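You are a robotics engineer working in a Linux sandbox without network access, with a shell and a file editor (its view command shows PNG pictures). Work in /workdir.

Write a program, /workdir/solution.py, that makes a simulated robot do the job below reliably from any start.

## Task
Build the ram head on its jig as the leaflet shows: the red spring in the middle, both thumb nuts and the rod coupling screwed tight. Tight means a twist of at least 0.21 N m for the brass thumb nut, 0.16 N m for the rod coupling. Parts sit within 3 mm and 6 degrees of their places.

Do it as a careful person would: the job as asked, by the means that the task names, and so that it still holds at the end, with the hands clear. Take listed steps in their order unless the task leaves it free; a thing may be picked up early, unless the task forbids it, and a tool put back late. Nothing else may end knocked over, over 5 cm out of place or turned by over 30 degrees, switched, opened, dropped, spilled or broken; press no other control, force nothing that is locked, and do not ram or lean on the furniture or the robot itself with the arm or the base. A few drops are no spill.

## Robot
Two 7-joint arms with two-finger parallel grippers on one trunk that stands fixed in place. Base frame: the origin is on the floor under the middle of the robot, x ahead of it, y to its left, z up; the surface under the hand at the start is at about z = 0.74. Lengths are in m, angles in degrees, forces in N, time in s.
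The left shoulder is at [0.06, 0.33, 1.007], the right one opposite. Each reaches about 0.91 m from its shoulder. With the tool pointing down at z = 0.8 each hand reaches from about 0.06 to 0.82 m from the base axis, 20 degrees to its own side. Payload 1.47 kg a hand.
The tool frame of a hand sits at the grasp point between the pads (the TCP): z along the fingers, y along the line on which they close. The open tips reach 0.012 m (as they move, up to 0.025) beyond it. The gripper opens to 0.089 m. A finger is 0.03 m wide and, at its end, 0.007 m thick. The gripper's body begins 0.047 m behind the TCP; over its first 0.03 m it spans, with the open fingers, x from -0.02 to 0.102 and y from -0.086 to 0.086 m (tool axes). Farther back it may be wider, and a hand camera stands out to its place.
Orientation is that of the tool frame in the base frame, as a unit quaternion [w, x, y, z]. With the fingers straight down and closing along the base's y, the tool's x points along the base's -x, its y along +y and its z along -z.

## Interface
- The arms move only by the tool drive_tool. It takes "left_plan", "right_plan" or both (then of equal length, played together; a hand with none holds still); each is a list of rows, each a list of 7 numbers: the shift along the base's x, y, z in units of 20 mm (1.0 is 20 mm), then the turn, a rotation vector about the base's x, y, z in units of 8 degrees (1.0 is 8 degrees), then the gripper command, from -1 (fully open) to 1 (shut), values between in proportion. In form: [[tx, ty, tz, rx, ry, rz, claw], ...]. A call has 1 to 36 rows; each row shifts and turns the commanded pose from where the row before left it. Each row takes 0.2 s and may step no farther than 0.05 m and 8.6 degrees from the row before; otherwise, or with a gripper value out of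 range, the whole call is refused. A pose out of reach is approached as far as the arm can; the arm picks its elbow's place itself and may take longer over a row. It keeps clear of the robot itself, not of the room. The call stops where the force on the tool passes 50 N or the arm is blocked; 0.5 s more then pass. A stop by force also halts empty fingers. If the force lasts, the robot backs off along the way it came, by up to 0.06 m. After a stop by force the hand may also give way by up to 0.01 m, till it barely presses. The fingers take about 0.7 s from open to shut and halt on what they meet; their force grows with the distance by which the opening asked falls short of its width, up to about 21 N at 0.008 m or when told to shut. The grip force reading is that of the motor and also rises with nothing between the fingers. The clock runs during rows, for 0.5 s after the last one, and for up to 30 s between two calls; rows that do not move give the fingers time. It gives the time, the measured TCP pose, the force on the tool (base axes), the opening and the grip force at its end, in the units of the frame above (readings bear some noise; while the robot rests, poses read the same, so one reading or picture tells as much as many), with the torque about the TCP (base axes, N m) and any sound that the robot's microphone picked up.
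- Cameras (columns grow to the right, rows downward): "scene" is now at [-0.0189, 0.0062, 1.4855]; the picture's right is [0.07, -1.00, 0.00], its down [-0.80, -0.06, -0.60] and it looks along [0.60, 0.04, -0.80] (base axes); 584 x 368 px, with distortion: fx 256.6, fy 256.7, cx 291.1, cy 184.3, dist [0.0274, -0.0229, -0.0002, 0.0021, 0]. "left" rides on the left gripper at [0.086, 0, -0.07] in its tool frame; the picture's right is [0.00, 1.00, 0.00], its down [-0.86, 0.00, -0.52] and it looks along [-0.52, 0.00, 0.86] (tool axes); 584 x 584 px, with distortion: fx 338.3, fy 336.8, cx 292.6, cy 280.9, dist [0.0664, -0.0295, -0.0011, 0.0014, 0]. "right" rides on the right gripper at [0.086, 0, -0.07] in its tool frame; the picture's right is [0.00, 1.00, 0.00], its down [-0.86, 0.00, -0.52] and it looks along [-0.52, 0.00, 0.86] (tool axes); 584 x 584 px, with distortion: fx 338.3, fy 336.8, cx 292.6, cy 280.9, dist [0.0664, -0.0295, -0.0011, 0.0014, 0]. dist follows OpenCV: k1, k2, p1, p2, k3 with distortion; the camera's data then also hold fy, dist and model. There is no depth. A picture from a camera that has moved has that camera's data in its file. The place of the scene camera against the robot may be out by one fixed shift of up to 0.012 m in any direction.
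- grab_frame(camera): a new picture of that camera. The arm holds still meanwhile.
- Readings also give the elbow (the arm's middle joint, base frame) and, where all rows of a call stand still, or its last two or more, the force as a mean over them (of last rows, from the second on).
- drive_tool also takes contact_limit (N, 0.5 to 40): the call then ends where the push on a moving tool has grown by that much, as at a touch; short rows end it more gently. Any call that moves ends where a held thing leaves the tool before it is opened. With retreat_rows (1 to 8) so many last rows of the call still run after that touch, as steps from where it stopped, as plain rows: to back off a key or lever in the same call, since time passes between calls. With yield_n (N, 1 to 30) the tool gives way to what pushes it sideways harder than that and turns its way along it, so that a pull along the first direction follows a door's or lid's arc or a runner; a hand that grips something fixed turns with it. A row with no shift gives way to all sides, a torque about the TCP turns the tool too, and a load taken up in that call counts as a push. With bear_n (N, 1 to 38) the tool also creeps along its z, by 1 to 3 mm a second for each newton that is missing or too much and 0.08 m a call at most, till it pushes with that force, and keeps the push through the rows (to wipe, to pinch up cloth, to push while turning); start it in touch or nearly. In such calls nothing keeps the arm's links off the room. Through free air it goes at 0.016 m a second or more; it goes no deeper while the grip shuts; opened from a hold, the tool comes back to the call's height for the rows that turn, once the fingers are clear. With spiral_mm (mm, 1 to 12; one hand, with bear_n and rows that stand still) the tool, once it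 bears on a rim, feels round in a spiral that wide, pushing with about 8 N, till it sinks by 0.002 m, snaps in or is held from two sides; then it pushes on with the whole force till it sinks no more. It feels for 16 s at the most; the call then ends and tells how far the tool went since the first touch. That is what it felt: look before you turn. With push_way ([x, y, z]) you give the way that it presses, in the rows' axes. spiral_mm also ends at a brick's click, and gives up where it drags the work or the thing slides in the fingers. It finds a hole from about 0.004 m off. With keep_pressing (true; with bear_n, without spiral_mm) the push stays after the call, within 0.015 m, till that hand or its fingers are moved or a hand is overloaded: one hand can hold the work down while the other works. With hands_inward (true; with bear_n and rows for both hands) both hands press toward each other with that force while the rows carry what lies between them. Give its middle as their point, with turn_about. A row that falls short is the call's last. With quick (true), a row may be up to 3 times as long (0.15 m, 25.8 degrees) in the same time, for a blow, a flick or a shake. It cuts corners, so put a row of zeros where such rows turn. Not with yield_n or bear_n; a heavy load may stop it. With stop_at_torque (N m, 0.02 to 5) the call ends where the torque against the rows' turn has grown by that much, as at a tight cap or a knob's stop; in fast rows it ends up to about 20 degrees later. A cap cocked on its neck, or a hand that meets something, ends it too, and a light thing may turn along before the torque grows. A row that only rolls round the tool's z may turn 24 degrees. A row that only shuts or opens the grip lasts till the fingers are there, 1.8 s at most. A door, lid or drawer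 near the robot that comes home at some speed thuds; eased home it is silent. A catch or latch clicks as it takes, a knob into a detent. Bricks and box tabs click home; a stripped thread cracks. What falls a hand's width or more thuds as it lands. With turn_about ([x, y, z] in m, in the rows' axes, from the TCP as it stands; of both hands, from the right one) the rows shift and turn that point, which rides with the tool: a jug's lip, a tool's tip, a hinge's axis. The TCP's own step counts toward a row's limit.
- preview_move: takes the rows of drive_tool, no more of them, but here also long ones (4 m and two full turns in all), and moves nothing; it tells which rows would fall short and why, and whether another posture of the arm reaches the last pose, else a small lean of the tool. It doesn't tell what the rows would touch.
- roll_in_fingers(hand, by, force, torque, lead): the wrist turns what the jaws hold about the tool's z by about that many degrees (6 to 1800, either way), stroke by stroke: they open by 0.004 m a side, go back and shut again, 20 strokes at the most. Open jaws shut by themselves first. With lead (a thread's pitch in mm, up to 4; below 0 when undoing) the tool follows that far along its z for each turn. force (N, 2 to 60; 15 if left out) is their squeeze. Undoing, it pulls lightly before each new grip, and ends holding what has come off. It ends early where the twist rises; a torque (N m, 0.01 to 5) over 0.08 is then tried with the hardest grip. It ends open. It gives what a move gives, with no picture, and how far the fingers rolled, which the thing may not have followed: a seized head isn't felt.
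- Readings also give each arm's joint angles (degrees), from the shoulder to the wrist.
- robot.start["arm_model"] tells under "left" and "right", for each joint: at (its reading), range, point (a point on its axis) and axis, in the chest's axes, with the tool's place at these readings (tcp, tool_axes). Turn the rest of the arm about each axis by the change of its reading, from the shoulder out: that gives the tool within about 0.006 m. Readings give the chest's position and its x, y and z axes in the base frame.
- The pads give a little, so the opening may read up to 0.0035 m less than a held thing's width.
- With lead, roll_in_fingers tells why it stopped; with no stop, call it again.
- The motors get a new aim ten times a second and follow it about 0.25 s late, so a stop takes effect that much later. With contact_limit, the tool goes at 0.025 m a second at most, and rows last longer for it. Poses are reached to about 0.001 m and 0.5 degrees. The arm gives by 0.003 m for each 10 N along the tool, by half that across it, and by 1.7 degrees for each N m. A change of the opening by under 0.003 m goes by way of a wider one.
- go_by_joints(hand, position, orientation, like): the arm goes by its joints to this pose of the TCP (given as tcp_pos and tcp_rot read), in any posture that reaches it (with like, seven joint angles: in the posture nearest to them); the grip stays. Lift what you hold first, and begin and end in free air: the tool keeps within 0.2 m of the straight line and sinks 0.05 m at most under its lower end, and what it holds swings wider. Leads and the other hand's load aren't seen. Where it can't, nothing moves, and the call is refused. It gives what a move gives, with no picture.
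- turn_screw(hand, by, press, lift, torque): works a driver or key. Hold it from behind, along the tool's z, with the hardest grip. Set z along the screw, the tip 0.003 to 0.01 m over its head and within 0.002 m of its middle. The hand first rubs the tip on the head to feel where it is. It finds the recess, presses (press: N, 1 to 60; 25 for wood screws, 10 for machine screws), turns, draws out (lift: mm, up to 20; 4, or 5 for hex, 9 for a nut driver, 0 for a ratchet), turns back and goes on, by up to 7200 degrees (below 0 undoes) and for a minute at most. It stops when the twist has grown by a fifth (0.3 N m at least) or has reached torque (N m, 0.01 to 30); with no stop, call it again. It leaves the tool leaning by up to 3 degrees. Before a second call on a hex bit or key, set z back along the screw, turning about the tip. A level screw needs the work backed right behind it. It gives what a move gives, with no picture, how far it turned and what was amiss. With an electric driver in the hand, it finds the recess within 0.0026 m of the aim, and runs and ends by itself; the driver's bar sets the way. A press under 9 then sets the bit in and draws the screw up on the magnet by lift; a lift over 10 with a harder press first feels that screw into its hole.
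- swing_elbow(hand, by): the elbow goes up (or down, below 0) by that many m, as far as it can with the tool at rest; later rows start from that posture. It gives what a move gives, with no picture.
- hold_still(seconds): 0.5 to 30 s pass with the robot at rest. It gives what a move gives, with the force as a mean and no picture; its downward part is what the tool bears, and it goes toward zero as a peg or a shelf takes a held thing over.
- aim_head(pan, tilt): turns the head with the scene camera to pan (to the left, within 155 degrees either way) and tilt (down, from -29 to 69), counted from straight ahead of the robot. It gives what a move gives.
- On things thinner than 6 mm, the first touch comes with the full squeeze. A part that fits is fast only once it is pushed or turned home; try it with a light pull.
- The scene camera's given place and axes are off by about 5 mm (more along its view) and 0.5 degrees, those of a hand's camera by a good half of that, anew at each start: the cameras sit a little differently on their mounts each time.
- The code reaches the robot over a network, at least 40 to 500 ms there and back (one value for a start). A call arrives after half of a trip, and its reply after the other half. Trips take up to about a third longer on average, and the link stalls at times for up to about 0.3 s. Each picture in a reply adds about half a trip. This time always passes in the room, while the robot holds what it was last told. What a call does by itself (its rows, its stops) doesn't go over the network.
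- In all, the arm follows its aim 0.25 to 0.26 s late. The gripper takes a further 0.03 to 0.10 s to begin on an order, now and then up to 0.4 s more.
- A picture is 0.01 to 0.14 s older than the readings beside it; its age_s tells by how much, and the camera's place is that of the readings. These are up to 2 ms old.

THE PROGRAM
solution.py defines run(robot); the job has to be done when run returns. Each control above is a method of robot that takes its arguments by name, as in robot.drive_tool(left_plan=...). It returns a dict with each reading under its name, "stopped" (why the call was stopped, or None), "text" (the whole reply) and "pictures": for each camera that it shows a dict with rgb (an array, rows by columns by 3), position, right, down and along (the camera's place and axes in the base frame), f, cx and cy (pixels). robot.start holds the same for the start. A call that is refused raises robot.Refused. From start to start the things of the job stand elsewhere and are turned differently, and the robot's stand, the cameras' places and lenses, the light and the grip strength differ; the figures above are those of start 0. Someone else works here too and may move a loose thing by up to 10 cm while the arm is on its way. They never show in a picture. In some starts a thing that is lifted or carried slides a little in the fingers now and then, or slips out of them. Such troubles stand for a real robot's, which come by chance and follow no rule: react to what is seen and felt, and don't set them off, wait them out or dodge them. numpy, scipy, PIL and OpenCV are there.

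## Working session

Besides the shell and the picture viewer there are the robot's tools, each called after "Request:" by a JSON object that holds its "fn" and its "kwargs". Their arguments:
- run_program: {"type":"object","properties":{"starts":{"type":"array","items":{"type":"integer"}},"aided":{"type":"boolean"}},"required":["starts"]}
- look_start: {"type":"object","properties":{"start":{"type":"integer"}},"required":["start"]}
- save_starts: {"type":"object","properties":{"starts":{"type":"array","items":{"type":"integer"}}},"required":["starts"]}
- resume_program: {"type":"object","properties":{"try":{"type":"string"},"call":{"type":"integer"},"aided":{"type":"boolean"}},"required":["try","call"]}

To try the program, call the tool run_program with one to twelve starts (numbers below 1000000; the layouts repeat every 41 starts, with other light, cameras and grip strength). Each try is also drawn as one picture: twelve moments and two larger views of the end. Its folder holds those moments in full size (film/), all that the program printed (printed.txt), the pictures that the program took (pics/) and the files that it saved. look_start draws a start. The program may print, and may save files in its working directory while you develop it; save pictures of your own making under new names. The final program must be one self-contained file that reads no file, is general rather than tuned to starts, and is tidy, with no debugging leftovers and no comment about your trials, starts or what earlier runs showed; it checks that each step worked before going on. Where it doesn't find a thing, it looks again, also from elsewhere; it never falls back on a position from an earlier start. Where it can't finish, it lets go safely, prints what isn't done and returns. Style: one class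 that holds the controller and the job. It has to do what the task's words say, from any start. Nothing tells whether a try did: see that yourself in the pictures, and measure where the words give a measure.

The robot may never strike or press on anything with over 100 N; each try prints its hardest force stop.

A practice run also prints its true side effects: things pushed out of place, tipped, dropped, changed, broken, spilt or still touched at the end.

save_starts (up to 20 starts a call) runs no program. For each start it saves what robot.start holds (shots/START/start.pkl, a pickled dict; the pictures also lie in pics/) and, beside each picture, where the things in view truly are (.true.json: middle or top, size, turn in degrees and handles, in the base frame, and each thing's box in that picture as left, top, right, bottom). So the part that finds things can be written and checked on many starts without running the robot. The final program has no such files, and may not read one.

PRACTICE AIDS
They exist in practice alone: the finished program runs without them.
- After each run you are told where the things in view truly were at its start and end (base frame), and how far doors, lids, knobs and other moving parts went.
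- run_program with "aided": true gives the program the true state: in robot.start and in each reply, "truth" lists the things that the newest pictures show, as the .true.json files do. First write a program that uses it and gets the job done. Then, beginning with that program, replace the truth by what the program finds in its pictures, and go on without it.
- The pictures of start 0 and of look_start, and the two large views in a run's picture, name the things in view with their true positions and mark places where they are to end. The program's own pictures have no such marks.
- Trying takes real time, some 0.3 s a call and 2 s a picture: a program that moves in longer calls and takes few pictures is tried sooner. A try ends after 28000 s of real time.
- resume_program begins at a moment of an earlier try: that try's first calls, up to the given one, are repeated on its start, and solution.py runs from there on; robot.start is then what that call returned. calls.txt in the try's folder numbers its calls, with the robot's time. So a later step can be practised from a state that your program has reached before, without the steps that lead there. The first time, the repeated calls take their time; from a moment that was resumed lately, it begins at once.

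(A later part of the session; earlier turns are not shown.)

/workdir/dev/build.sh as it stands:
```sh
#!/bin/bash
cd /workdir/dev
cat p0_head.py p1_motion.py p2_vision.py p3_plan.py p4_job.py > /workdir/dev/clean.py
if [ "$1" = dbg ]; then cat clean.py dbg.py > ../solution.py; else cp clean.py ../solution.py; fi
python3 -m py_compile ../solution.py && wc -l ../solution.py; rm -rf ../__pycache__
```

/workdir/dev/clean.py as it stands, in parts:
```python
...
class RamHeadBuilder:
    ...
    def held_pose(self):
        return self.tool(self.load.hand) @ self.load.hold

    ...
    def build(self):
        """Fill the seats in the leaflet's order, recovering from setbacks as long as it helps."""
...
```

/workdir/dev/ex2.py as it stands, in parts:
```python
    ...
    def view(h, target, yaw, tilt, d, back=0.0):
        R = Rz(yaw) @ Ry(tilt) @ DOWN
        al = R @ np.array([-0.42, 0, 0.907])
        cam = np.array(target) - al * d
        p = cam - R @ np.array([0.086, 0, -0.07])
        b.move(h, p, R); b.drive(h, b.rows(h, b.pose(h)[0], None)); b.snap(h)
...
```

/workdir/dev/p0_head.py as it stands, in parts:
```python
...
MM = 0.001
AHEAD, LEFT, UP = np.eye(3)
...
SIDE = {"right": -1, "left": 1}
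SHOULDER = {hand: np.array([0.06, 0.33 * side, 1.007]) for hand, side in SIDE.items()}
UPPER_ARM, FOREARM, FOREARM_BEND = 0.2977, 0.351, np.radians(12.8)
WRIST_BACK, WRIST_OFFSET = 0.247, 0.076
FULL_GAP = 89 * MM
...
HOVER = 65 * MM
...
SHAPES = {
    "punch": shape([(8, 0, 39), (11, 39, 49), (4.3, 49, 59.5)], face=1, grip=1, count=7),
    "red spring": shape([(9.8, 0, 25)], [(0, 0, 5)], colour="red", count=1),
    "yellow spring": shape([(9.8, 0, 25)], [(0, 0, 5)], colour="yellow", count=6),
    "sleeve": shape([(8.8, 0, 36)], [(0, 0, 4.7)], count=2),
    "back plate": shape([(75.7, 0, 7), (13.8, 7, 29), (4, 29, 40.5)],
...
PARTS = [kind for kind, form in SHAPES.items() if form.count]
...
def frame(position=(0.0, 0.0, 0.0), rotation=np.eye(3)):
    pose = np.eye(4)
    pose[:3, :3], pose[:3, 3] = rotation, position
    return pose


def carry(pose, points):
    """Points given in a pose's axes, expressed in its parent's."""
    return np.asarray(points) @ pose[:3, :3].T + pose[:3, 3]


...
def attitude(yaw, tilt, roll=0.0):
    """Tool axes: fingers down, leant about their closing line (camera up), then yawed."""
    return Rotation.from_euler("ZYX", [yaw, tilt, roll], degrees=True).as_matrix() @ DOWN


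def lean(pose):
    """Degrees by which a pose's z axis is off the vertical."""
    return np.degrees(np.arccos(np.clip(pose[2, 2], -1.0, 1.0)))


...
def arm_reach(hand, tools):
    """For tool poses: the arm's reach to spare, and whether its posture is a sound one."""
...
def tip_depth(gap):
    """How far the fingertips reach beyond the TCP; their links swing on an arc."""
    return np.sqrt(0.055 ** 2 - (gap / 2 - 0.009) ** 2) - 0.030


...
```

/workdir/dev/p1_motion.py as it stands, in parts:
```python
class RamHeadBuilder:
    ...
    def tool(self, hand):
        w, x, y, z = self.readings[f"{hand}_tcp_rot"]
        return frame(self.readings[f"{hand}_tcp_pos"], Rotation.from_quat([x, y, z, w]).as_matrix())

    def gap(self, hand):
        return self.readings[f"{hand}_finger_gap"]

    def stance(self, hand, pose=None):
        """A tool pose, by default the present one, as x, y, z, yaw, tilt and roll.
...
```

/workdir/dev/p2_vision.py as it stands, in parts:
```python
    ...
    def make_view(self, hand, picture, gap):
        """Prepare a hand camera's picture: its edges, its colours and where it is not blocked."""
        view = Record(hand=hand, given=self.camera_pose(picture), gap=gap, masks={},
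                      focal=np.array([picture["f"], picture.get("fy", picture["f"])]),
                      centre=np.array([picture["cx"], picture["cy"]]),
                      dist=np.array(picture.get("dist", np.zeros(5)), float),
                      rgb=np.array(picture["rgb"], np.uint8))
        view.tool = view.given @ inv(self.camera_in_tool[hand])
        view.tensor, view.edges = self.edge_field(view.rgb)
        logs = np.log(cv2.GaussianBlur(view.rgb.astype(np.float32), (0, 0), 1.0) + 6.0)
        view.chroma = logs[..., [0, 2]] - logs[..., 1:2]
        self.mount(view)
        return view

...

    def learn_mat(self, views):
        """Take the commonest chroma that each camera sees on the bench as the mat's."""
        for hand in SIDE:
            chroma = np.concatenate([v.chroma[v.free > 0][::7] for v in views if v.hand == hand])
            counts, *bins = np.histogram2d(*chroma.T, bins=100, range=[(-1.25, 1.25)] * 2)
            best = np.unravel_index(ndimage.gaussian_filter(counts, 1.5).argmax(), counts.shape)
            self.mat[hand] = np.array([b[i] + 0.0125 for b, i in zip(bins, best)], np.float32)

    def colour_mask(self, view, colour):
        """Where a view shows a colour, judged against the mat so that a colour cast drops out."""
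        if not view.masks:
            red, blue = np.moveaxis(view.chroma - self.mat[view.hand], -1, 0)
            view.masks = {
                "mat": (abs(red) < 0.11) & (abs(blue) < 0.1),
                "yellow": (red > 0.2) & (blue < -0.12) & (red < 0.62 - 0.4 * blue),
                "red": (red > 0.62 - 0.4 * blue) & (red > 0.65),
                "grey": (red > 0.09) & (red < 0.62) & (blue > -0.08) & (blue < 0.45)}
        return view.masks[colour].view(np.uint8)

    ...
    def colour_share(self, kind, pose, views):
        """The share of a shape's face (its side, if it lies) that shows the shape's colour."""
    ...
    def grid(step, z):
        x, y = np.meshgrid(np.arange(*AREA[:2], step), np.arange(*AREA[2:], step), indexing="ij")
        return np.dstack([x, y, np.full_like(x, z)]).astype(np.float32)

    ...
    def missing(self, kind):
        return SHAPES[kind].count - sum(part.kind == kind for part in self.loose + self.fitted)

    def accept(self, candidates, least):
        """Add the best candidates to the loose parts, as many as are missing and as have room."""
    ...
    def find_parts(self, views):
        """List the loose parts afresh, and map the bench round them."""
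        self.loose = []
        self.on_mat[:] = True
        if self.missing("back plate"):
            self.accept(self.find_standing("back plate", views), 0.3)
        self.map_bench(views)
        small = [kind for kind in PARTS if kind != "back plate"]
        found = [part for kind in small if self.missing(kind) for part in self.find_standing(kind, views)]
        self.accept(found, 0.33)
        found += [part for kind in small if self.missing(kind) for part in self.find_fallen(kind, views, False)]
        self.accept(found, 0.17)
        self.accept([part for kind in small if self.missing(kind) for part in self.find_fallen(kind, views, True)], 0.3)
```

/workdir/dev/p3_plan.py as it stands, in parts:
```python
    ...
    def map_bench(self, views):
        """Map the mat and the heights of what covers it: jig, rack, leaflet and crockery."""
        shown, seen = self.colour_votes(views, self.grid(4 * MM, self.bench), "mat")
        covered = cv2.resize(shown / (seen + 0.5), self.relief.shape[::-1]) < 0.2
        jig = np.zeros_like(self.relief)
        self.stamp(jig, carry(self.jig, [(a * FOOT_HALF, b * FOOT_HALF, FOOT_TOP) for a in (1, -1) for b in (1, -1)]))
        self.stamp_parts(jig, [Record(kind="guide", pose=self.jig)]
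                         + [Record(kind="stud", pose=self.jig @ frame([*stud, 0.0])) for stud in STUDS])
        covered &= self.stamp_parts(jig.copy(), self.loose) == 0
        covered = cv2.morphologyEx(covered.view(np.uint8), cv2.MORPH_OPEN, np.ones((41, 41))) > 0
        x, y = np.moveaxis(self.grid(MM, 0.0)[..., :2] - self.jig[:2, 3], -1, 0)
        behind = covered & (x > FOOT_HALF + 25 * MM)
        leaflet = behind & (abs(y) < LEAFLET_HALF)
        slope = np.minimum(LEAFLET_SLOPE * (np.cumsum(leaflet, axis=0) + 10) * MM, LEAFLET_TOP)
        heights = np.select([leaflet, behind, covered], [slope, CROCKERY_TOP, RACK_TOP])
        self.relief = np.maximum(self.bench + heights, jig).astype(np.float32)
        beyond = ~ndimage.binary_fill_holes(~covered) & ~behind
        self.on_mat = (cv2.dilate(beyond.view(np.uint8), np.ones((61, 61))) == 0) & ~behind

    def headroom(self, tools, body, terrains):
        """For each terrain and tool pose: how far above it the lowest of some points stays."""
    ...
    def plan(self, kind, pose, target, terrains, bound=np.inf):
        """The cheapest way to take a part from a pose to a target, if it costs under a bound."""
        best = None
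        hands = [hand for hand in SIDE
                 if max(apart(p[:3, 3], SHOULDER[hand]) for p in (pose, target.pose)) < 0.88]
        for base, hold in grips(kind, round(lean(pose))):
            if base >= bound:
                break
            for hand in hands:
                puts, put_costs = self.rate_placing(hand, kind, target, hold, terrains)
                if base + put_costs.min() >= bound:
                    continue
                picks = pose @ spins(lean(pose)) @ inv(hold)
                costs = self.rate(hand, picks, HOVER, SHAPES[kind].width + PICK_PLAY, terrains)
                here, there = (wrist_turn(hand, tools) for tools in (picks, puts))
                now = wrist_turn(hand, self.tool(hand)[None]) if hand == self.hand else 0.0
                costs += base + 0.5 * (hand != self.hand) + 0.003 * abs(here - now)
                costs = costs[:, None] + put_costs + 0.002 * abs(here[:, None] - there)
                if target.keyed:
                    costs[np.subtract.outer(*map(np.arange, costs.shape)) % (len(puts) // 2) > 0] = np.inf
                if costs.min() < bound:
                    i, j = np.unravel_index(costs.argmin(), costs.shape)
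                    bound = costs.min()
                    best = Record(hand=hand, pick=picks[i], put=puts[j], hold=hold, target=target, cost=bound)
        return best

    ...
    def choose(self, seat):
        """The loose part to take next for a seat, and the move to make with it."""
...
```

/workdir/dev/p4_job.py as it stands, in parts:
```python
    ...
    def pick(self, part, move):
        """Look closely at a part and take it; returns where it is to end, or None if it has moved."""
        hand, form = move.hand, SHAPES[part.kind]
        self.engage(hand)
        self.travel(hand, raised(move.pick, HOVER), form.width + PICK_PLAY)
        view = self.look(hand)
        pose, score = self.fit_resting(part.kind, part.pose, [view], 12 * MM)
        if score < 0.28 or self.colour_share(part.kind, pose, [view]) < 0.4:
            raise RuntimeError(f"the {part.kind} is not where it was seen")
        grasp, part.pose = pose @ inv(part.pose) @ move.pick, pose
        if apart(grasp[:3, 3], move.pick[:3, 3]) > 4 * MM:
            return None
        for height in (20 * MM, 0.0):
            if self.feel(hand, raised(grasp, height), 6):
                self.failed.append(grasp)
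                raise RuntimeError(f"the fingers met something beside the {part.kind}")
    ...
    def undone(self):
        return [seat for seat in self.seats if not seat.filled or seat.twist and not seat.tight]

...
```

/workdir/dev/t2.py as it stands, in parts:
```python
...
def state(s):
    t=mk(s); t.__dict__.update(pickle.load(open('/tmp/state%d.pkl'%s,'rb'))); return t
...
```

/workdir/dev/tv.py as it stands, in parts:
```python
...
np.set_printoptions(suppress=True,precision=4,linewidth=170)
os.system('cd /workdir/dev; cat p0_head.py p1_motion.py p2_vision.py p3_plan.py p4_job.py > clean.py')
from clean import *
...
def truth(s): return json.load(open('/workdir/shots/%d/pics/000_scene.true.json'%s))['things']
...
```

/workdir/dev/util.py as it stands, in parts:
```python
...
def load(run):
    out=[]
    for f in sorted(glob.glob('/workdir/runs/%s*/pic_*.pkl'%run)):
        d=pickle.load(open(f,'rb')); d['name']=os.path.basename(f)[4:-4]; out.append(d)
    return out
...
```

View /tmp/ly.png

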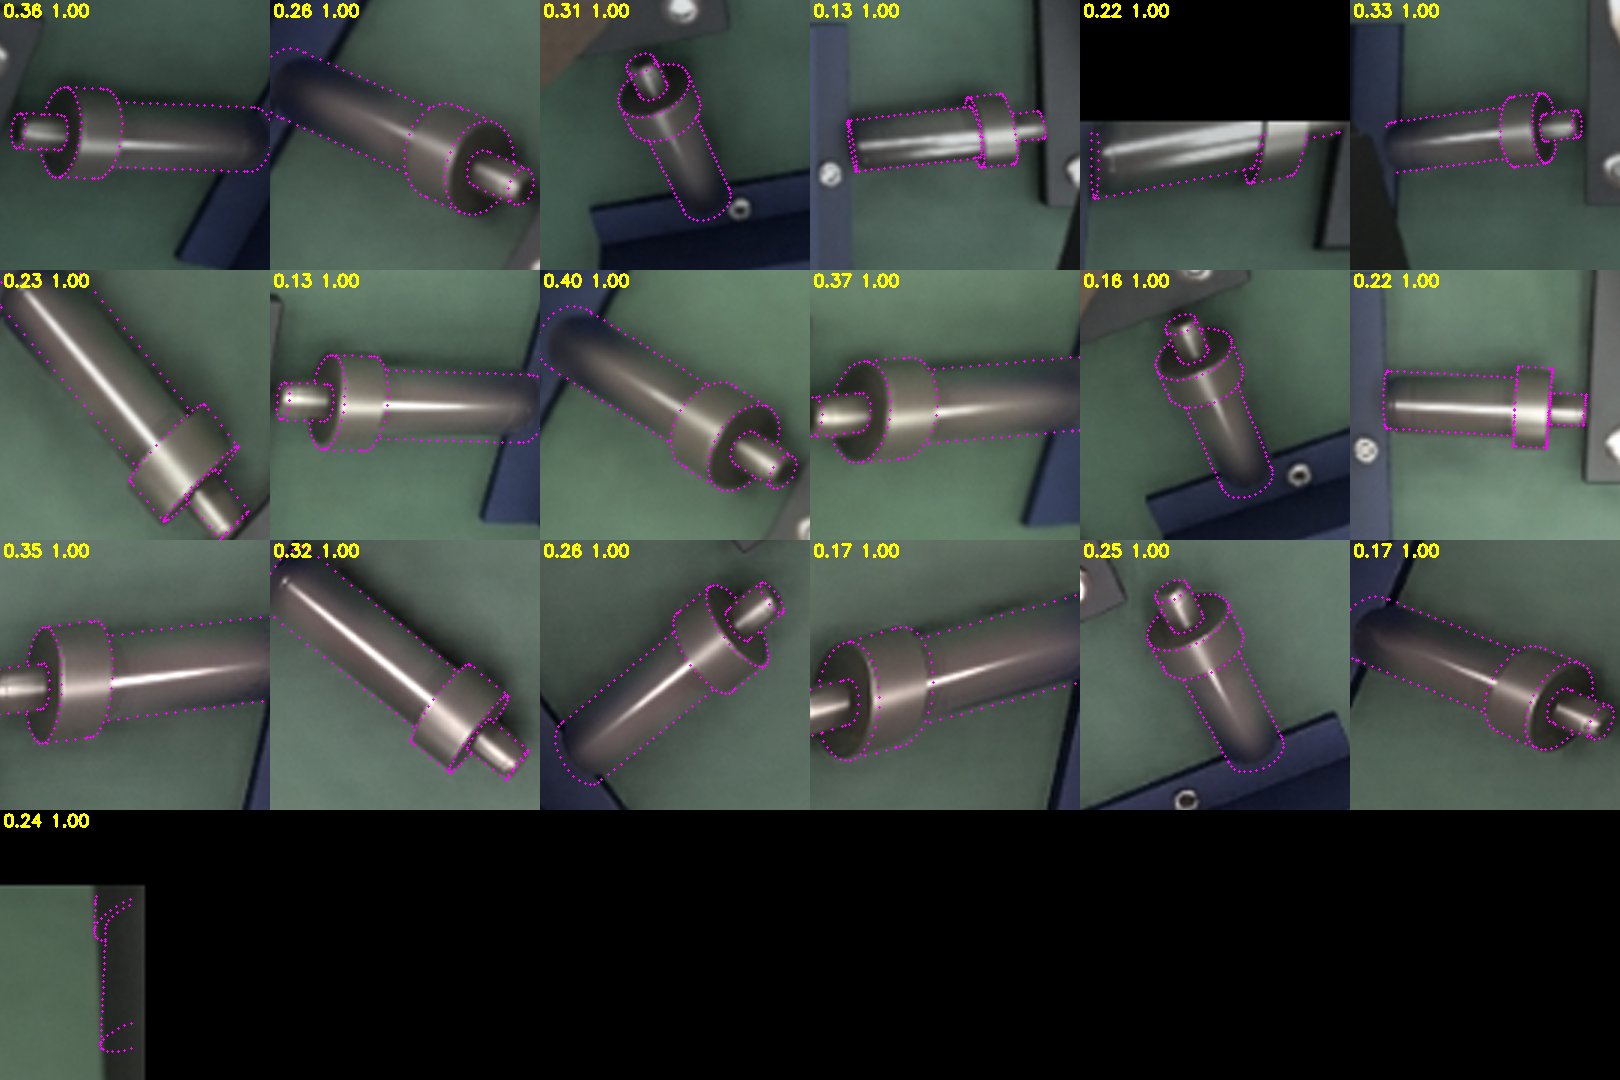

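```bash
cd /workdir/dev; python3 - <<'EOF'
s=open('p2_vision.py').read()
s=s.replace('''        view.chroma = logs[..., [0, 2]] - logs[..., 1:2]
''','''        view.tones = logs - logs[..., 1:2] * np.float32([1, 0, 1])
''')
i=s.index("    def learn_mat"); j=s.index("    def colour_mask")
s=s[:i]+'''    def learn_mat(self, views):
        """Take the commonest hue that each camera sees on the bench as the mat's."""
        for hand in SIDE:
            tones = np.concatenate([v.tones[v.free > 0][::7] for v in views if v.hand == hand])
            counts, *bins = np.histogram2d(*tones[:, ::2].T, bins=100, range=[(-1.25, 1.25)] * 2)
            best = np.unravel_index(ndimage.gaussian_filter(counts, 1.5).argmax(), counts.shape)
            hue = [b[i] + 0.0125 for b, i in zip(bins, best)]
            self.mat[hand] = np.median(tones[norm(tones[:, ::2] - hue, axis=1) < 0.06], axis=0)

'''+s[j:]
s=s.replace("red, blue = np.moveaxis(view.chroma - self.mat[view.hand], -1, 0)","red, light, blue = np.moveaxis(view.tones - self.mat[view.hand], -1, 0)")
s=s.replace('''"mat": (abs(red) < 0.11) & (abs(blue) < 0.1),''','''"mat": (abs(red) < 0.11) & (abs(blue) < 0.1) & (light > -1.1),''')
s=s.replace("self.accept(found, 0.17)","self.accept(found, 0.15)")
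open('p2_vision.py','w').write(s)
s=open('p3_plan.py').read()
s=s.replace('''        x, y = np.moveaxis(self.grid(MM, 0.0)[..., :2] - self.jig[:2, 3], -1, 0)
''','''        points = self.grid(MM, 0.0)[..., :2]
        x, y = np.moveaxis(points - self.jig[:2, 3], -1, 0)
''')
s=s.replace('''        self.on_mat = (cv2.dilate(beyond.view(np.uint8), np.ones((61, 61))) == 0) & ~behind
''','''        self.on_mat = (cv2.dilate(beyond.view(np.uint8), np.ones((61, 61))) == 0) & ~behind
        self.on_mat &= np.min([norm(points - shoulder[:2], axis=2) for shoulder in SHOULDER.values()], 0) < REACH
''')
s=s.replace("for p in (pose, target.pose)) < 0.88]","for p in (pose, target.pose)) < REACH]")
open('p3_plan.py','w').write(s)
s=open('p0_head.py').read()
s=s.replace("WRIST_BACK, WRIST_OFFSET = 0.247, 0.076","WRIST_BACK, WRIST_OFFSET, REACH = 0.247, 0.076, 0.9")
open('p0_head.py','w').write(s)
s=open('p4_job.py').read()
s=s.replace("if score < 0.28 or","if score < (0.1 if 45 < lean(pose) < 135 else 0.22) or")
open('p4_job.py','w').write(s)
EOF
(python3 tv.py 2 7 14 > /tmp/a.txt 2>&1 &  python3 tv.py 8 15 18 > /tmp/b.txt 2>&1; wait); cat /tmp/a.txt /tmp/b.txt | grep -v "rej 0.3"; python3 t2.py
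cat > tp.py <<'EOF'
from t2 import *
for s in map(int,sys.argv[1:]):
    t=state(s); print('START',s,t.jig[:2,3]); tools={h:frame([0.33,0.45*SIDE[h],1.05],attitude(90*SIDE[h],0)) for h in SIDE}
    t.tool=lambda h: tools[h]
    while t.undone():
        seat=t.undone()[0]; T=time.time()
        try: part,m=t.choose(seat)
        except RuntimeError as e: print(e); break
        pose=part.pose if part.kind=='back plate' else m.pick@m.hold
        end=m.put@inv(m.pick)@pose
        t.loose=[p for p in t.loose if p is not part]; t.hand=m.hand; tools[m.hand]=m.put
        if m.target.on_jig: seat.filled=seat.tight=True
        else: t.loose.append(Record(kind=part.kind,pose=end))
        mid=carry(m.hold,SHAPES[part.kind].middle)*1000
        a,b=t.stance(m.hand,m.pick),t.stance(m.hand,m.put)
        print(' %-13s %-5s %s cost %.1f from %s yaw %4.0f tilt %3.0f to %s yaw %4.0f tilt %3.0f  across %2.0f depth %.1f spare %.0f %.0f  %.1fs'%(part.kind,m.hand,'SEAT' if m.target.on_jig else 'stop',m.cost,a[:2].round(3),a[3],a[4],b[:2].round(3),b[3],b[4],mid[0],tip_depth(SHAPES[part.kind].width)*1000-mid[2],*(arm_reach(m.hand,np.array([m.pick,m.put]))[0]*1000),time.time()-T),flush=True)
EOF
timeout 280 python3 tp.py 2
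```

```text
   rej 0.15 [('punch', 0.36, 86, [0.653, 0.192]), ('punch', 0.36, 86, [0.653, 0.192]), ('punch', 0.28, 86, [0.651, 0.192]), ('thumb ', 0.28, 180, [0.714, -0.134]), ('thumb ', 0.26, 180, [0.698, -0.076]), ('punch', 0.21, 86, [0.656, 0.191]), ('punch', 0.18, 86, [0.944, -0.126])]
2 [0.7102 0.0704 0.7395] 77 s
   err mean [-0.04 -0.04 -0.29] rms [0.58 1.13 0.44] max [1.3 1.6 0.7]
   missing {}
   accepted {'punch': [(0.6,), (0.55,), (0.52,), (0.49,), (0.46,), (0.45,), (0.36, 86)], 'red spring': [(0.8,)], 'yellow spring': [(0.81,), (0.78,), (0.77,), (0.75,), (0.74,), (0.73,)], 'sleeve': [(0.7,), (0.62,)], 'back plate': [(0.69,)], 'thumb nut': [(0.71,), (0.69,)], 'coupling': [(0.45,)]}
   rej 0.15 [('punch', 0.14, 0, [0.322, 0.079]), ('punch', 0.14, 0, [0.322, -0.075])]
7 [ 0.7099 -0.0793  0.7406] 93 s
   err mean [0.27 0.64 0.7 ] rms [0.37 0.75 0.78] max [0.7 1.3 1.1]
   missing {}
   accepted {'punch': [(0.59,), (0.57,), (0.54,), (0.52,), (0.52,), (0.52,), (0.51,)], 'red spring': [(0.82,)], 'yellow spring': [(0.82,), (0.81,), (0.81,), (0.81,), (0.8,), (0.78,)], 'sleeve': [(0.73,), (0.65,)], 'back plate': [(0.67,)], 'thumb nut': [(0.68,), (0.64,)], 'coupling': [(0.52,)]}
   rej 0.15 [('thumb ', 0.35, 180, [0.516, -0.375]), ('punch', 0.31, 86, [0.552, 0.091]), ('punch', 0.31, 86, [0.551, 0.091]), ('thumb ', 0.26, 180, [0.536, -0.156]), ('thumb ', 0.25, 180, [0.416, -0.163]), ('punch', 0.22, 86, [0.548, 0.078]), ('sleeve', 0.21, 0, [0.662, 0.193])]
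14 [ 0.6095 -0.0295  0.7404] 90 s
   err mean [-0.04  0.14  0.58] rms [0.58 0.59 0.68] max [1.4 1.  0.9]
   missing {}
   accepted {'punch': [(0.55,), (0.51,), (0.49,), (0.49,), (0.45,), (0.44,), (0.31, 86)], 'red spring': [(0.83,)], 'yellow spring': [(0.83,), (0.82,), (0.81,), (0.78,), (0.75,), (0.72,)], 'sleeve': [(0.63,), (0.59,)], 'back plate': [(0.58,)], 'thumb nut': [(0.72,), (0.63,)], 'coupling': [(0.52,)]}
   rej 0.15 [('thumb ', 0.35, 180, [0.573, -0.349]), ('sleeve', 0.17, 0, [0.805, 0.541]), ('coupli', 0.16, 0, [0.825, 0.54]), ('punch', 0.16, 0, [0.826, -0.714]), ('sleeve', 0.16, 0, [0.829, 0.541]), ('yellow', 0.14, 0, [0.659, -0.529]), ('punch', 0.09, 0, [0.87, -0.269])]
8 [ 0.6596 -0.0796  0.7405] 65 s
   err mean [-0.2   0.48  0.65] rms [0.3  0.66 0.74] max [0.5 1.4 1. ]
   missing {}
   accepted {'punch': [(0.56,), (0.56,), (0.53,), (0.5,), (0.5,), (0.46,), (0.46,)], 'red spring': [(0.82,)], 'yellow spring': [(0.82,), (0.8,), (0.8,), (0.8,), (0.79,), (0.76,)], 'sleeve': [(0.67,), (0.61,)], 'back plate': [(0.67,)], 'thumb nut': [(0.69,), (0.67,)], 'coupling': [(0.51,)]}
   rej 0.15 [('punch', 0.35, 86, [0.518, 0.039]), ('punch', 0.35, 86, [0.518, 0.039]), ('punch', 0.32, 86, [0.517, 0.04]), ('thumb ', 0.24, 180, [0.555, -0.293]), ('punch', 0.2, 86, [0.919, -0.32]), ('punch', 0.18, 86, [0.901, -0.526]), ('punch', 0.17, 86, [0.52, 0.052])]
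15 [ 0.6102 -0.0801  0.7398] 78 s
   err mean [ 0.31  0.04 -0.01] rms [0.67 0.79 0.34] max [1.9 1.7 0.4]
   missing {}
   accepted {'punch': [(0.57,), (0.51,), (0.5,), (0.48,), (0.43,), (0.42,), (0.35, 86)], 'red spring': [(0.84,)], 'yellow spring': [(0.81,), (0.8,), (0.8,), (0.77,), (0.72,), (0.72,)], 'sleeve': [(0.68,), (0.62,)], 'back plate': [(0.61,)], 'thumb nut': [(0.66,), (0.66,)], 'coupling': [(0.52,)]}
   rej 0.15 [('thumb ', 0.31, 180, [0.488, -0.281]), ('thumb ', 0.27, 180, [0.551, -0.306]), ('punch', 0.16, 86, [0.946, -0.368]), ('punch', 0.16, 86, [0.896, -0.573]), ('punch', 0.16, 86, [0.899, -0.574]), ('punch', 0.15, 86, [0.921, -0.361]), ('punch', 0.15, 86, [0.921, -0.361])]
18 [ 0.6105 -0.1295  0.7403] 92 s
   err mean [ 0.49 -0.06  0.43] rms [1.18 0.85 0.55] max [1.9 2.6 0.8]
   missing {}
   accepted {'punch': [(0.48,), (0.47,), (0.46,), (0.4,), (0.37,), (0.35,), (0.19, 86)], 'red spring': [(0.71,)], 'yellow spring': [(0.82,), (0.81,), (0.8,), (0.8,), (0.79,), (0.71,)], 'sleeve': [(0.68,), (0.66,)], 'back plate': [(0.54,)], 'thumb nut': [(0.74,), (0.63,)], 'coupling': [(0.49,)]}
2 [0.6529 0.1924 0.7498] [ 0.1301 -0.9885  0.0767] [{'name': 'ram punch', 'centre': [0.653, 0.191, 0.75], 'size': [0.022, 0.022, 0.06], 'yaw': 29.0, 'tilt': 85, 'foot_top_z': [0.735, 0.765], 'box': [233, 179, 249, 186]}]
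14 [0.5523 0.0908 0.7507] [-0.0395 -0.9963  0.0767] [{'name': 'ram punch', 'centre': [0.552, 0.091, 0.75], 'size': [0.022, 0.022, 0.06], 'yaw': 156.0, 'tilt': 85, 'foot_top_z': [0.735, 0.765], 'box': [270, 178, 286, 184]}]
15 [0.5183 0.0395 0.7501] [ 0.0445 -0.9961  0.0767] [{'name': 'ram punch', 'centre': [0.518, 0.038, 0.75], 'size': [0.022, 0.022, 0.06], 'yaw': -4.0, 'tilt': 85, 'foot_top_z': [0.732, 0.768], 'box': [254, 182, 275, 190]}]
18 [ 0.4859 -0.0996  0.7506] [-0.9891 -0.1259  0.0767] [{'name': 'ram punch', 'centre': [0.487, -0.097, 0.75], 'size': [0.022, 0.022, 0.06], 'yaw': 94.0, 'tilt': 85, 'foot_top_z': [0.732, 0.768], 'box': [297, 185, 305, 199]}]
START 2 [0.7102 0.0704]
 punch         left  SEAT cost 1.0 from [0.573 0.032] yaw  150 tilt   4 to [0.709 0.071] yaw  170 tilt   4  across  0 depth 2.0 spare 147 40  10.6s
 punch         left  SEAT cost 1.4 from [0.494 0.237] yaw  180 tilt  12 to [0.752 0.07 ] yaw  160 tilt  12  across -5 depth 2.0 spare 328 34  5.1s
 punch         left  SEAT cost 0.7 from [0.651 0.425] yaw  190 tilt   5 to [0.729 0.108] yaw  140 tilt   5  across  0 depth 2.0 spare 146 37  2.4s
 punch         left  SEAT cost 0.1 from [0.711 0.452] yaw  170 tilt   0 to [0.689 0.106] yaw  210 tilt   0  across  0 depth 3.5 spare 61 54  0.6s
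 punch         left  SEAT cost 0.0 from [0.56  0.106] yaw  210 tilt   0 to [0.669 0.07 ] yaw  210 tilt   0  across  0 depth 3.5 spare 175 60  0.2s
 punch         left  SEAT cost 0.4 from [0.578 0.165] yaw  210 tilt   2 to [0.689 0.035] yaw  150 tilt   2  across  0 depth 3.5 spare 185 36  0.6s
 punch         left  stop cost 1.0 from [0.654 0.188] yaw   97 tilt   0 to [0.451 0.   ] yaw  180 tilt   0  across  9 depth 3.5 spare 115 214  38.0s
 punch         left  stop cost 2.8 from [0.469 0.   ] yaw  180 tilt -35 to [ 0.409 -0.15 ] yaw  180 tilt  51  across  5 depth 2.0 spare 73 184  31.6s
 punch         right SEAT cost 3.5 from [ 0.43  -0.149] yaw -110 tilt  20 to [0.731 0.035] yaw -130 tilt  20  across -9 depth 2.0 spare 352 34  4.0s
 red spring    left  SEAT cost 0.7 from [ 0.537 -0.119] yaw  130 tilt   2 to [0.71  0.071] yaw  150 tilt   2  across  0 depth 3.5 spare 78 30  3.0s
 yellow spring left  SEAT cost 0.9 from [ 0.643 -0.08 ] yaw  140 tilt  12 to [0.747 0.072] yaw  160 tilt  12  across  0 depth 3.5 spare 61 38  6.7s
 yellow spring left  SEAT cost 0.7 from [ 0.619 -0.145] yaw  140 tilt   9 to [0.729 0.109] yaw  130 tilt   9  across  0 depth 3.5 spare 29 49  9.4s
 yellow spring left  SEAT cost 1.0 from [ 0.695 -0.071] yaw  150 tilt  12 to [0.685 0.105] yaw  200 tilt  12  across  0 depth 2.0 spare 23 94  11.2s
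 yellow spring right SEAT cost 1.1 from [ 0.71 -0.13] yaw -160 tilt   9 to [0.666 0.068] yaw -140 tilt   9  across  0 depth 3.5 spare 82 34  12.8s
 yellow spring right SEAT cost 1.1 from [ 0.622 -0.278] yaw -170 tilt   7 to [0.678 0.032] yaw -170 tilt   7  across  9 depth 2.0 spare 190 33  6.9s
 yellow spring right SEAT cost 2.0 from [ 0.797 -0.066] yaw -170 tilt  20 to [0.732 0.036] yaw -130 tilt  20  across -9 depth 5.0 spare 19 32  1.6s
 sleeve        left  SEAT cost 2.1 from [0.512 0.175] yaw  160 tilt   7 to [0.708 0.01 ] yaw  140 tilt   7  across  0 depth -2.0 spare 276 28  6.8s
 sleeve        right SEAT cost 4.0 from [ 0.577 -0.344] yaw -140 tilt  25 to [0.707 0.129] yaw -140 tilt  25  across -9 depth -5.0 spare 258 28  7.2s
 back plate    left  SEAT cost 1.6 from [0.813 0.276] yaw  171 tilt  12 to [0.706 0.072] yaw  160 tilt  12  across  0 depth 2.0 spare 19 72  2.3s
 thumb nut     right stop cost 2.0 from [ 0.804 -0.14 ] yaw -170 tilt  16 to [ 0.459 -0.   ] yaw -170 tilt  16  across -5 depth 3.5 spare 22 257  30.9s
 thumb nut     left  SEAT cost 1.9 from [0.459 0.001] yaw  140 tilt   5 to [0.709 0.009] yaw  150 tilt   5  across  0 depth 5.0 spare 229 15  3.2s
 thumb nut     right stop cost 0.5 from [ 0.74  -0.202] yaw -170 tilt   0 to [0.46 0.  ] yaw -140 tilt   0  across  0 depth 5.0 spare 33 206  5.9s
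 thumb nut     left  SEAT cost 0.6 from [0.46 0.  ] yaw  140 tilt   0 to [0.71  0.132] yaw  160 tilt   0  across  0 depth 5.0 spare 206 36  0.8s
 coupling      right stop cost 0.5 from [ 0.718 -0.283] yaw -180 tilt   0 to [0.46 0.  ] yaw -140 tilt   0  across  0 depth 5.0 spare 65 206  4.9s
 coupling      left  SEAT cost 0.8 from [0.459 0.001] yaw  140 tilt   3 to [0.709 0.071] yaw  160 tilt   3  across  0 depth 3.5 spare 220 26  0.6s
```

```bash
cd /workdir/dev; python3 - <<'EOF'
s=open('p3_plan.py').read()
s=s.replace('''        self.on_mat = (cv2.dilate(beyond.view(np.uint8), np.ones((61, 61))) == 0) & ~behind
''','''        self.on_mat = (cv2.dilate(beyond.view(np.uint8), np.ones((61, 61)))
                       | cv2.dilate(behind.view(np.uint8), np.ones((25, 25)))) == 0
''')
open('p3_plan.py','w').write(s)
EOF
cat > dbg.py <<'EOF'


import pickle, time, traceback, builtins
np.set_printoptions(suppress=True, precision=4, linewidth=250)


class Dbg(RamHeadBuilder):
    def __init__(self, robot):
        super().__init__(robot)
        self.f = open('log.txt', 'w'); self.n = 0; self.truth = []; self.T0 = time.time(); self.cpu = time.process_time()

    def log(self, *a):
        builtins.print('%4d %6.1f' % (self.n, self.readings['t']), *a, file=self.f, flush=True)

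    def command(self, control, **kw):
        self.n += 1
        try:
            return super().command(control, **kw)
        finally:
            r = self.readings
            h = kw.get('hand') or ('left' if 'left_plan' in kw else 'right' if 'right_plan' in kw else None)
            if h:
                o = {k: v for k, v in kw.items() if not k.endswith('plan') and k != 'hand'}
                foot = '' if not self.load else 'foot %s' % np.round((self.held_pose()[:3, 3] - self.jig[:3, 3]) * 1000, 1)
                self.log('    .', control[:5], h, len(kw.get(h + '_plan', [])), o or '', self.stance(h)[:3], np.round(self.stance(h)[3:], 1), foot, 'gap', r[h + '_finger_gap'], 'F', r[h + '_force'],
                         'J', [round(a) for a in r[h + '_joint angles']], 'STOP ' + r['stopped'][:170] if r['stopped'] else '', r.get('fingers rolled', ''),
                         *[(k, v) for k, v in r.items() if 'sound' in k or 'heard' in k])

    def look(self, hand):
        self.command("hold_still", seconds=0.5)
        r = self.robot.grab_frame(camera=hand); self.n += 1
        self.truth = r.get('truth', [])
        if isinstance(self.truth, dict): self.truth = self.truth.get('things', [])
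        v = self.make_view(hand, r["pictures"][hand], self.gap(hand)); v.n = self.n
        self.log('  look', hand, 'gap', self.gap(hand))
        return v

    def true(self, kind, pose):
        c = carry(pose, SHAPES[kind].height / 2 * UP)
        if not self.truth: return ''
        n = min(self.truth, key=lambda a: norm(np.array(a['centre']) - c))
        return 'TRUE %s err %s tilt %s' % (n['name'], np.round((c - n['centre']) * 1000, 1), n.get('tilt'))

    def fit(self, kind, pose, views, freedoms, floor=0.0):
        self.last = super().fit(kind, pose, views, freedoms, floor) + (pose, views)
        return self.last[:2]

    def note(self, tag, kind, **more):
        pose, score, before, views = self.last
        with open('notes.pkl', 'ab') as f:
            pickle.dump(dict(tag=tag, kind=kind, pose=pose, score=score, before=before, n=views[0].n, hand=views[0].hand, gap=views[0].gap, truth=self.truth, **more), f)
        return pose, score, before, views

    def fit_resting(self, kind, pose, views, span):
        out = super().fit_resting(kind, pose, views, span)
        if span > 10 * MM:
            self.note('hover', kind)
            self.log('  HOVER', kind, 'score %.2f col %.2f' % (out[1], self.colour_share(kind, out[0], views)), 'shift', np.round((out[0] - pose)[:3, 3] * 1000, 1), self.true(kind, out[0]))
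        return out

    def check_hold(self):
        kind, hand = self.load.kind, self.load.hand
        out = super().check_hold()
        pose, score, before, views = self.note('hold', kind)
        T = self.tool(hand); R = T[:3, :3]
        d = R.T @ (carry(pose, SHAPES[kind].middle) - carry(before, SHAPES[kind].middle)) * 1000
        a = R.T @ Rotation.from_matrix(pose[:3, :3] @ before[:3, :3].T).as_rotvec(degrees=True)
        self.log('  HOLD', kind, 'score %.2f' % score, 'd', d.round(1), 'a', a.round(1), 'SLID' if out else '', 'prior', self.true(kind, before))
        return out

    def seen_height(self, seat, view):
        out = super().seen_height(seat, view)
        pose, score, before, views = self.note('seat', seat.kind, seat=seat.pose)
        self.log('  SEEN', seat.kind, 'score %.2f col %.2f' % (score, self.colour_share(seat.kind, pose, [view])), 'd', np.round((pose - seat.pose)[:3, 3] * 1000, 1), 'NONE' if out is None else '', self.true(seat.kind, seat.pose))
        return out

    def find_parts(self, views):
        T = time.time()
        super().find_parts(views)
        self.log('PARTS %.0fs jig' % (time.time() - T), self.jig[:3, 3], 'yaw %.2f' % np.degrees(self.jig[1, 0]), 'missing', {k: self.missing(k) for k in PARTS if self.missing(k)}, 'views', [v.n for v in views])
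        for p in self.loose: self.log('   part', p.kind, p.pose[:3, 3], 'lean %.0f score %.2f' % (lean(p.pose), p.score))
        self.dump()

    def dump(self):
        st = {k: getattr(self, k) for k in ('camera_in_tool', 'mount_error', 'opening', 'mat', 'jig', 'bench', 'loose', 'seats', 'failed', 'load', 'hand', 'scans')}
        st['readings'] = {k: v for k, v in self.readings.items() if k != 'pictures'}
        with open('states.pkl', 'ab') as f: pickle.dump((self.n, st), f)
        if getattr(self, 'saved', None) is not self.relief:
            self.saved = self.relief; np.savez_compressed('map_%04d.npz' % self.n, relief=self.relief, on_mat=self.on_mat)

    def choose(self, seat):
        self.dump(); T = time.time()
        part, m = super().choose(seat)
        mid = carry(m.hold, SHAPES[part.kind].middle) * 1000
        a, b = self.stance(m.hand, m.pick), self.stance(m.hand, m.put)
        self.log('MOVE %s #%d %s %s cost %.1f from %s yaw %.0f tilt %.0f to %s yaw %.0f tilt %.0f across %.0f depth %.1f (%.0fs, real %.0f)' % (part.kind, [s is seat for s in self.seats].index(True), m.hand, 'SEAT' if m.target.on_jig else 'stop', m.cost, a[:3].round(3), a[3], a[4], b[:3].round(3), b[3], b[4], mid[0], tip_depth(SHAPES[part.kind].width) * 1000 - mid[2], time.time() - T, time.time() - self.T0))
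        return part, m

    def insert(self, seat, end):
        n = self.n; out = super().insert(seat, end)
        self.log('  INSERT', seat.kind, out, 'calls', self.n - n, 'rest', np.round((self.held_pose() - end)[:3, 3] * 1000, 1))
        return out

    def measure_twist(self, hand, enough):
        out = super().measure_twist(hand, enough); self.log('  TWIST %.3f' % out); return out


def run(robot):
    global print
    b = Dbg(robot)
    def print(*a):
        b.log('PRINT', *a); builtins.print('%d' % b.n, *a)
    try:
        b.build()
    except Exception:
        print(traceback.format_exc())
    b.log('END real %.0f' % (time.time() - b.T0))
EOF
./build.sh dbg
```

```text
1492 ../solution.py
```

Request:
{"fn": "run_program", "kwargs": {"starts": [0,2,14], "aided": true}}

```text
start 0: the program ran to its end; ended at 1305 s after 594 calls; force stops 0; side effects: none; picture: runs/010_start0/film.png
truly, at the start (base frame, m): ram punch middle [0.378, 0.167, 0.77], turned 39.0 degrees; red spring middle [0.48, -0.247, 0.752], turned -73.0 degrees; ram punch middle [0.76, 0.34, 0.77], turned -134.0 degrees; yellow spring middle [0.419, -0.339, 0.752], turned -77.0 degrees; ram punch middle [0.35, 0.078, 0.77], turned -73.0 degrees; yellow spring middle [0.62, -0.168, 0.752], turned -89.0 degrees; ram punch middle [0.573, -0.152, 0.77], turned -156.0 degrees; yellow spring middle [0.501, -0.153, 0.752], turned -85.0 degrees; ram punch middle [0.45, 0.39, 0.77], turned -47.0 degrees; yellow spring middle [0.492, -0.323, 0.752], turned -111.0 degrees; ram punch middle [0.488, -0.004, 0.77], turned 3.0 degrees; yellow spring middle [0.489, -0.098, 0.752], turned -97.0 degrees; ram punch middle [0.65, 0.424, 0.77], turned -135.0 degrees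; yellow spring middle [0.562, -0.273, 0.752], turned 54.0 degrees; ram back plate middle [0.732, 0.213, 0.76], turned -179.0 degrees; spacer sleeve middle [0.553, -0.44, 0.758], turned -83.0 degrees
truly, at the end (base frame, m): ram punch middle [0.318, -0.071, 0.77], turned -101.0 degrees; red spring middle [0.48, -0.247, 0.752], turned -73.0 degrees; ram punch middle [0.76, 0.34, 0.77], turned -134.0 degrees; yellow spring middle [0.419, -0.339, 0.752], turned -77.0 degrees; ram punch middle [0.61, -0.03, 0.783], turned -103.0 degrees; yellow spring middle [0.62, -0.168, 0.752], turned -89.0 degrees; ram punch middle [0.434, -0.124, 0.75], turned 166.0 degrees; yellow spring middle [0.501, -0.153, 0.752], turned -85.0 degrees; ram punch middle [0.45, 0.39, 0.77], turned -47.0 degrees; yellow spring middle [0.492, -0.323, 0.752], turned -111.0 degrees; ram punch middle [0.442, -0.008, 0.77], turned -24.0 degrees; yellow spring middle [0.489, -0.098, 0.752], turned -97.0 degrees; ram punch middle [0.347, 0.04, 0.77], turned 66.0 degrees; yellow spring middle [0.562, -0.273, 0.752], turned 54.0 degrees; ram back plate middle [0.732, 0.213, 0.76], turned -179.0 degrees; spacer sleeve middle [0.553, -0.44, 0.758], turned -83.0 degrees
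91 Setback: a part is not seen on its seat
152 Setback: the punch would not go down at its place
207 Setback: the punch has slid too far in the fingers
208 Setback: the part slipped out of the fingers
269 Setback: the punch would not go down at its place
337 Setback: the punch would not go down at its place
395 Setback: the punch would not go down at its place
462 Setback: the punch has slid too far in the fingers
521 Setback: the punch would not go down at its place
579 Setback: the punch would not go down at its place
583 Setback: the punch has slid too far in the fingers
594 Not done: punch (not fitted), punch (not fitted), punch (not fitted), punch (not fitted), punch (not fitted), punch (not fitted), punch (not fitted), red spring (not fitted), yellow spring (not fitted), yellow spring (not fitted), yellow spring (not fitted), yellow spring (not fitted), yellow spring (not fitted), yellow spring (not fitted), sleeve (not fitted), sleeve (not fitted), back plate (not fitted), thumb nut (not fitted), thumb nut (not fitted), coupling (not fitted).

start 2: the program ran to its end; ended at 1408 s after 683 calls; force stops 0; side effects: none; picture: runs/010_start2/film.png
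truly, at the start (base frame, m): ram punch middle [0.494, 0.237, 0.77], turned 85.0 degrees; red spring middle [0.538, -0.118, 0.752], turned -113.0 degrees; ram punch middle [0.653, 0.191, 0.75], turned 29.0 degrees; yellow spring middle [0.633, -0.275, 0.752], turned -128.0 degrees; ram punch middle [0.579, 0.164, 0.77], turned 73.0 degrees; yellow spring middle [0.698, -0.072, 0.752], turned -103.0 degrees; ram punch middle [0.653, 0.424, 0.774], turned 24.0 degrees; yellow spring middle [0.795, -0.065, 0.752], turned -61.0 degrees; ram punch middle [0.575, 0.031, 0.77], turned -38.0 degrees; yellow spring middle [0.713, -0.128, 0.752], turned -75.0 degrees; ram punch middle [0.561, 0.105, 0.77], turned 62.0 degrees; yellow spring middle [0.646, -0.082, 0.752], turned -103.0 degrees; ram punch middle [0.71, 0.451, 0.77], turned -47.0 degrees; yellow spring middle [0.622, -0.146, 0.752], turned -106.0 degrees; ram back plate middle [0.818, 0.275, 0.76], turned -79.0 degrees; spacer sleeve middle [0.515, 0.173, 0.758], turned 64.0 degrees
truly, at the end (base frame, m): ram punch middle [0.752, 0.07, 0.783], turned 64.0 degrees; red spring middle [0.538, -0.118, 0.752], turned -113.0 degrees; ram punch middle [0.405, 0.11, 0.75], turned 112.0 degrees; yellow spring middle [0.633, -0.275, 0.752], turned -128.0 degrees; ram punch middle [0.395, -0.031, 0.77], turned -22.0 degrees; yellow spring middle [0.698, -0.072, 0.752], turned -103.0 degrees; ram punch middle [0.731, 0.106, 0.783], turned 55.0 degrees; yellow spring middle [0.795, -0.065, 0.752], turned -61.0 degrees; ram punch middle [0.71, 0.071, 0.783], turned -20.0 degrees; yellow spring middle [0.713, -0.128, 0.752], turned -75.0 degrees; ram punch middle [0.476, -0.098, 0.75], turned -18.0 degrees; yellow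 spring middle [0.646, -0.082, 0.752], turned -103.0 degrees; ram punch middle [0.782, 0.472, 0.75], turned -64.0 degrees; yellow spring middle [0.622, -0.146, 0.752], turned -106.0 degrees; ram back plate middle [0.818, 0.275, 0.76], turned -79.0 degrees; spacer sleeve middle [0.515, 0.173, 0.758], turned 64.0 degrees
144 Setback: the part slipped out of the fingers
225 Setback: the punch would not go down at its place
295 Setback: the punch would not go down at its place
375 Setback: the punch would not go down at its place
446 Setback: the punch would not go down at its place
517 Setback: the punch would not go down at its place
519 Setback: the part slipped out of the fingers
571 Setback: the punch is not where it was seen
672 Setback: the punch would not go down at its place
683 Not done: punch (not fitted), punch (not fitted), punch (not fitted), punch (not fitted), punch (not fitted), punch (not fitted), red spring (not fitted), yellow spring (not fitted), yellow spring (not fitted), yellow spring (not fitted), yellow spring (not fitted), yellow spring (not fitted), yellow spring (not fitted), sleeve (not fitted), sleeve (not fitted), back plate (not fitted), thumb nut (not fitted), thumb nut (not fitted), coupling (not fitted).

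start 14: the program ran to its end; ended at 1274 s after 693 calls; force stops 0; side effects: none; picture: runs/010_start14/film.png
truly, at the start (base frame, m): ram punch middle [0.461, -0.087, 0.77], turned -70.0 degrees; red spring middle [0.434, -0.41, 0.752], turned -70.0 degrees; ram punch middle [0.443, 0.003, 0.77], turned -126.0 degrees; yellow spring middle [0.518, -0.376, 0.752], turned -98.0 degrees; ram punch middle [0.621, 0.135, 0.77], turned -171.0 degrees; yellow spring middle [0.534, -0.154, 0.752], turned -77.0 degrees; ram punch middle [0.552, 0.091, 0.75], turned 156.0 degrees; yellow spring middle [0.602, -0.225, 0.752], turned -59.0 degrees; ram punch middle [0.457, 0.064, 0.77], turned -50.0 degrees; yellow spring middle [0.663, -0.321, 0.752], turned -115.0 degrees; ram punch middle [0.654, 0.18, 0.77], turned -127.0 degrees; yellow spring middle [0.411, -0.084, 0.752], turned -77.0 degrees; ram punch middle [0.71, 0.13, 0.77], turned 67.0 degrees; yellow spring middle [0.421, -0.16, 0.752], turned 69.0 degrees; ram back plate middle [0.724, 0.347, 0.76], turned 156.0 degrees; spacer sleeve middle [0.725, -0.026, 0.758], turned 102.0 degrees
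truly, at the end (base frame, m): ram punch middle [0.386, 0.131, 0.77], turned -177.0 degrees; red spring middle [0.434, -0.41, 0.752], turned -70.0 degrees; ram punch middle [0.358, 0.016, 0.75], turned -93.0 degrees; yellow spring middle [0.518, -0.376, 0.752], turned -98.0 degrees; ram punch middle [0.451, -0.013, 0.77], turned -91.0 degrees; yellow spring middle [0.534, -0.154, 0.752], turned -77.0 degrees; ram punch middle [0.552, 0.091, 0.75], turned 156.0 degrees; yellow spring middle [0.602, -0.225, 0.752], turned -59.0 degrees; ram punch middle [0.61, -0.03, 0.783], turned -50.0 degrees; yellow spring middle [0.663, -0.321, 0.752], turned -115.0 degrees; ram punch middle [0.451, 0.067, 0.77], turned -138.0 degrees; yellow spring middle [0.411, -0.084, 0.752], turned -77.0 degrees; ram punch middle [0.307, -0.081, 0.77], turned -13.0 degrees; yellow spring middle [0.421, -0.16, 0.752], turned 69.0 degrees; ram back plate middle [0.724, 0.347, 0.76], turned 156.0 degrees; spacer sleeve middle [0.488, -0.141, 0.758], turned -6.0 degrees
111 Setback: the punch would not go down at its place
184 Setback: a part is not seen on its seat
234 Setback: the punch would not go down at its place
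304 Setback: the punch would not go down at its place
362 Setback: the punch would not go down at its place
420 Setback: the punch would not go down at its place
490 Setback: the punch would not go down at its place
549 Setback: the punch would not go down at its place
608 Setback: the punch would not go down at its place
612 Setback: the punch has slid too far in the fingers
683 Setback: the punch would not go down at its place
693 Not done: punch (not fitted), punch (not fitted), punch (not fitted), punch (not fitted), punch (not fitted), punch (not fitted), punch (not fitted), red spring (not fitted), yellow spring (not fitted), yellow spring (not fitted), yellow spring (not fitted), yellow spring (not fitted), yellow spring (not fitted), yellow spring (not fitted), sleeve (not fitted), sleeve (not fitted), back plate (not fitted), thumb nut (not fitted), thumb nut (not fitted), coupling (not fitted).
```

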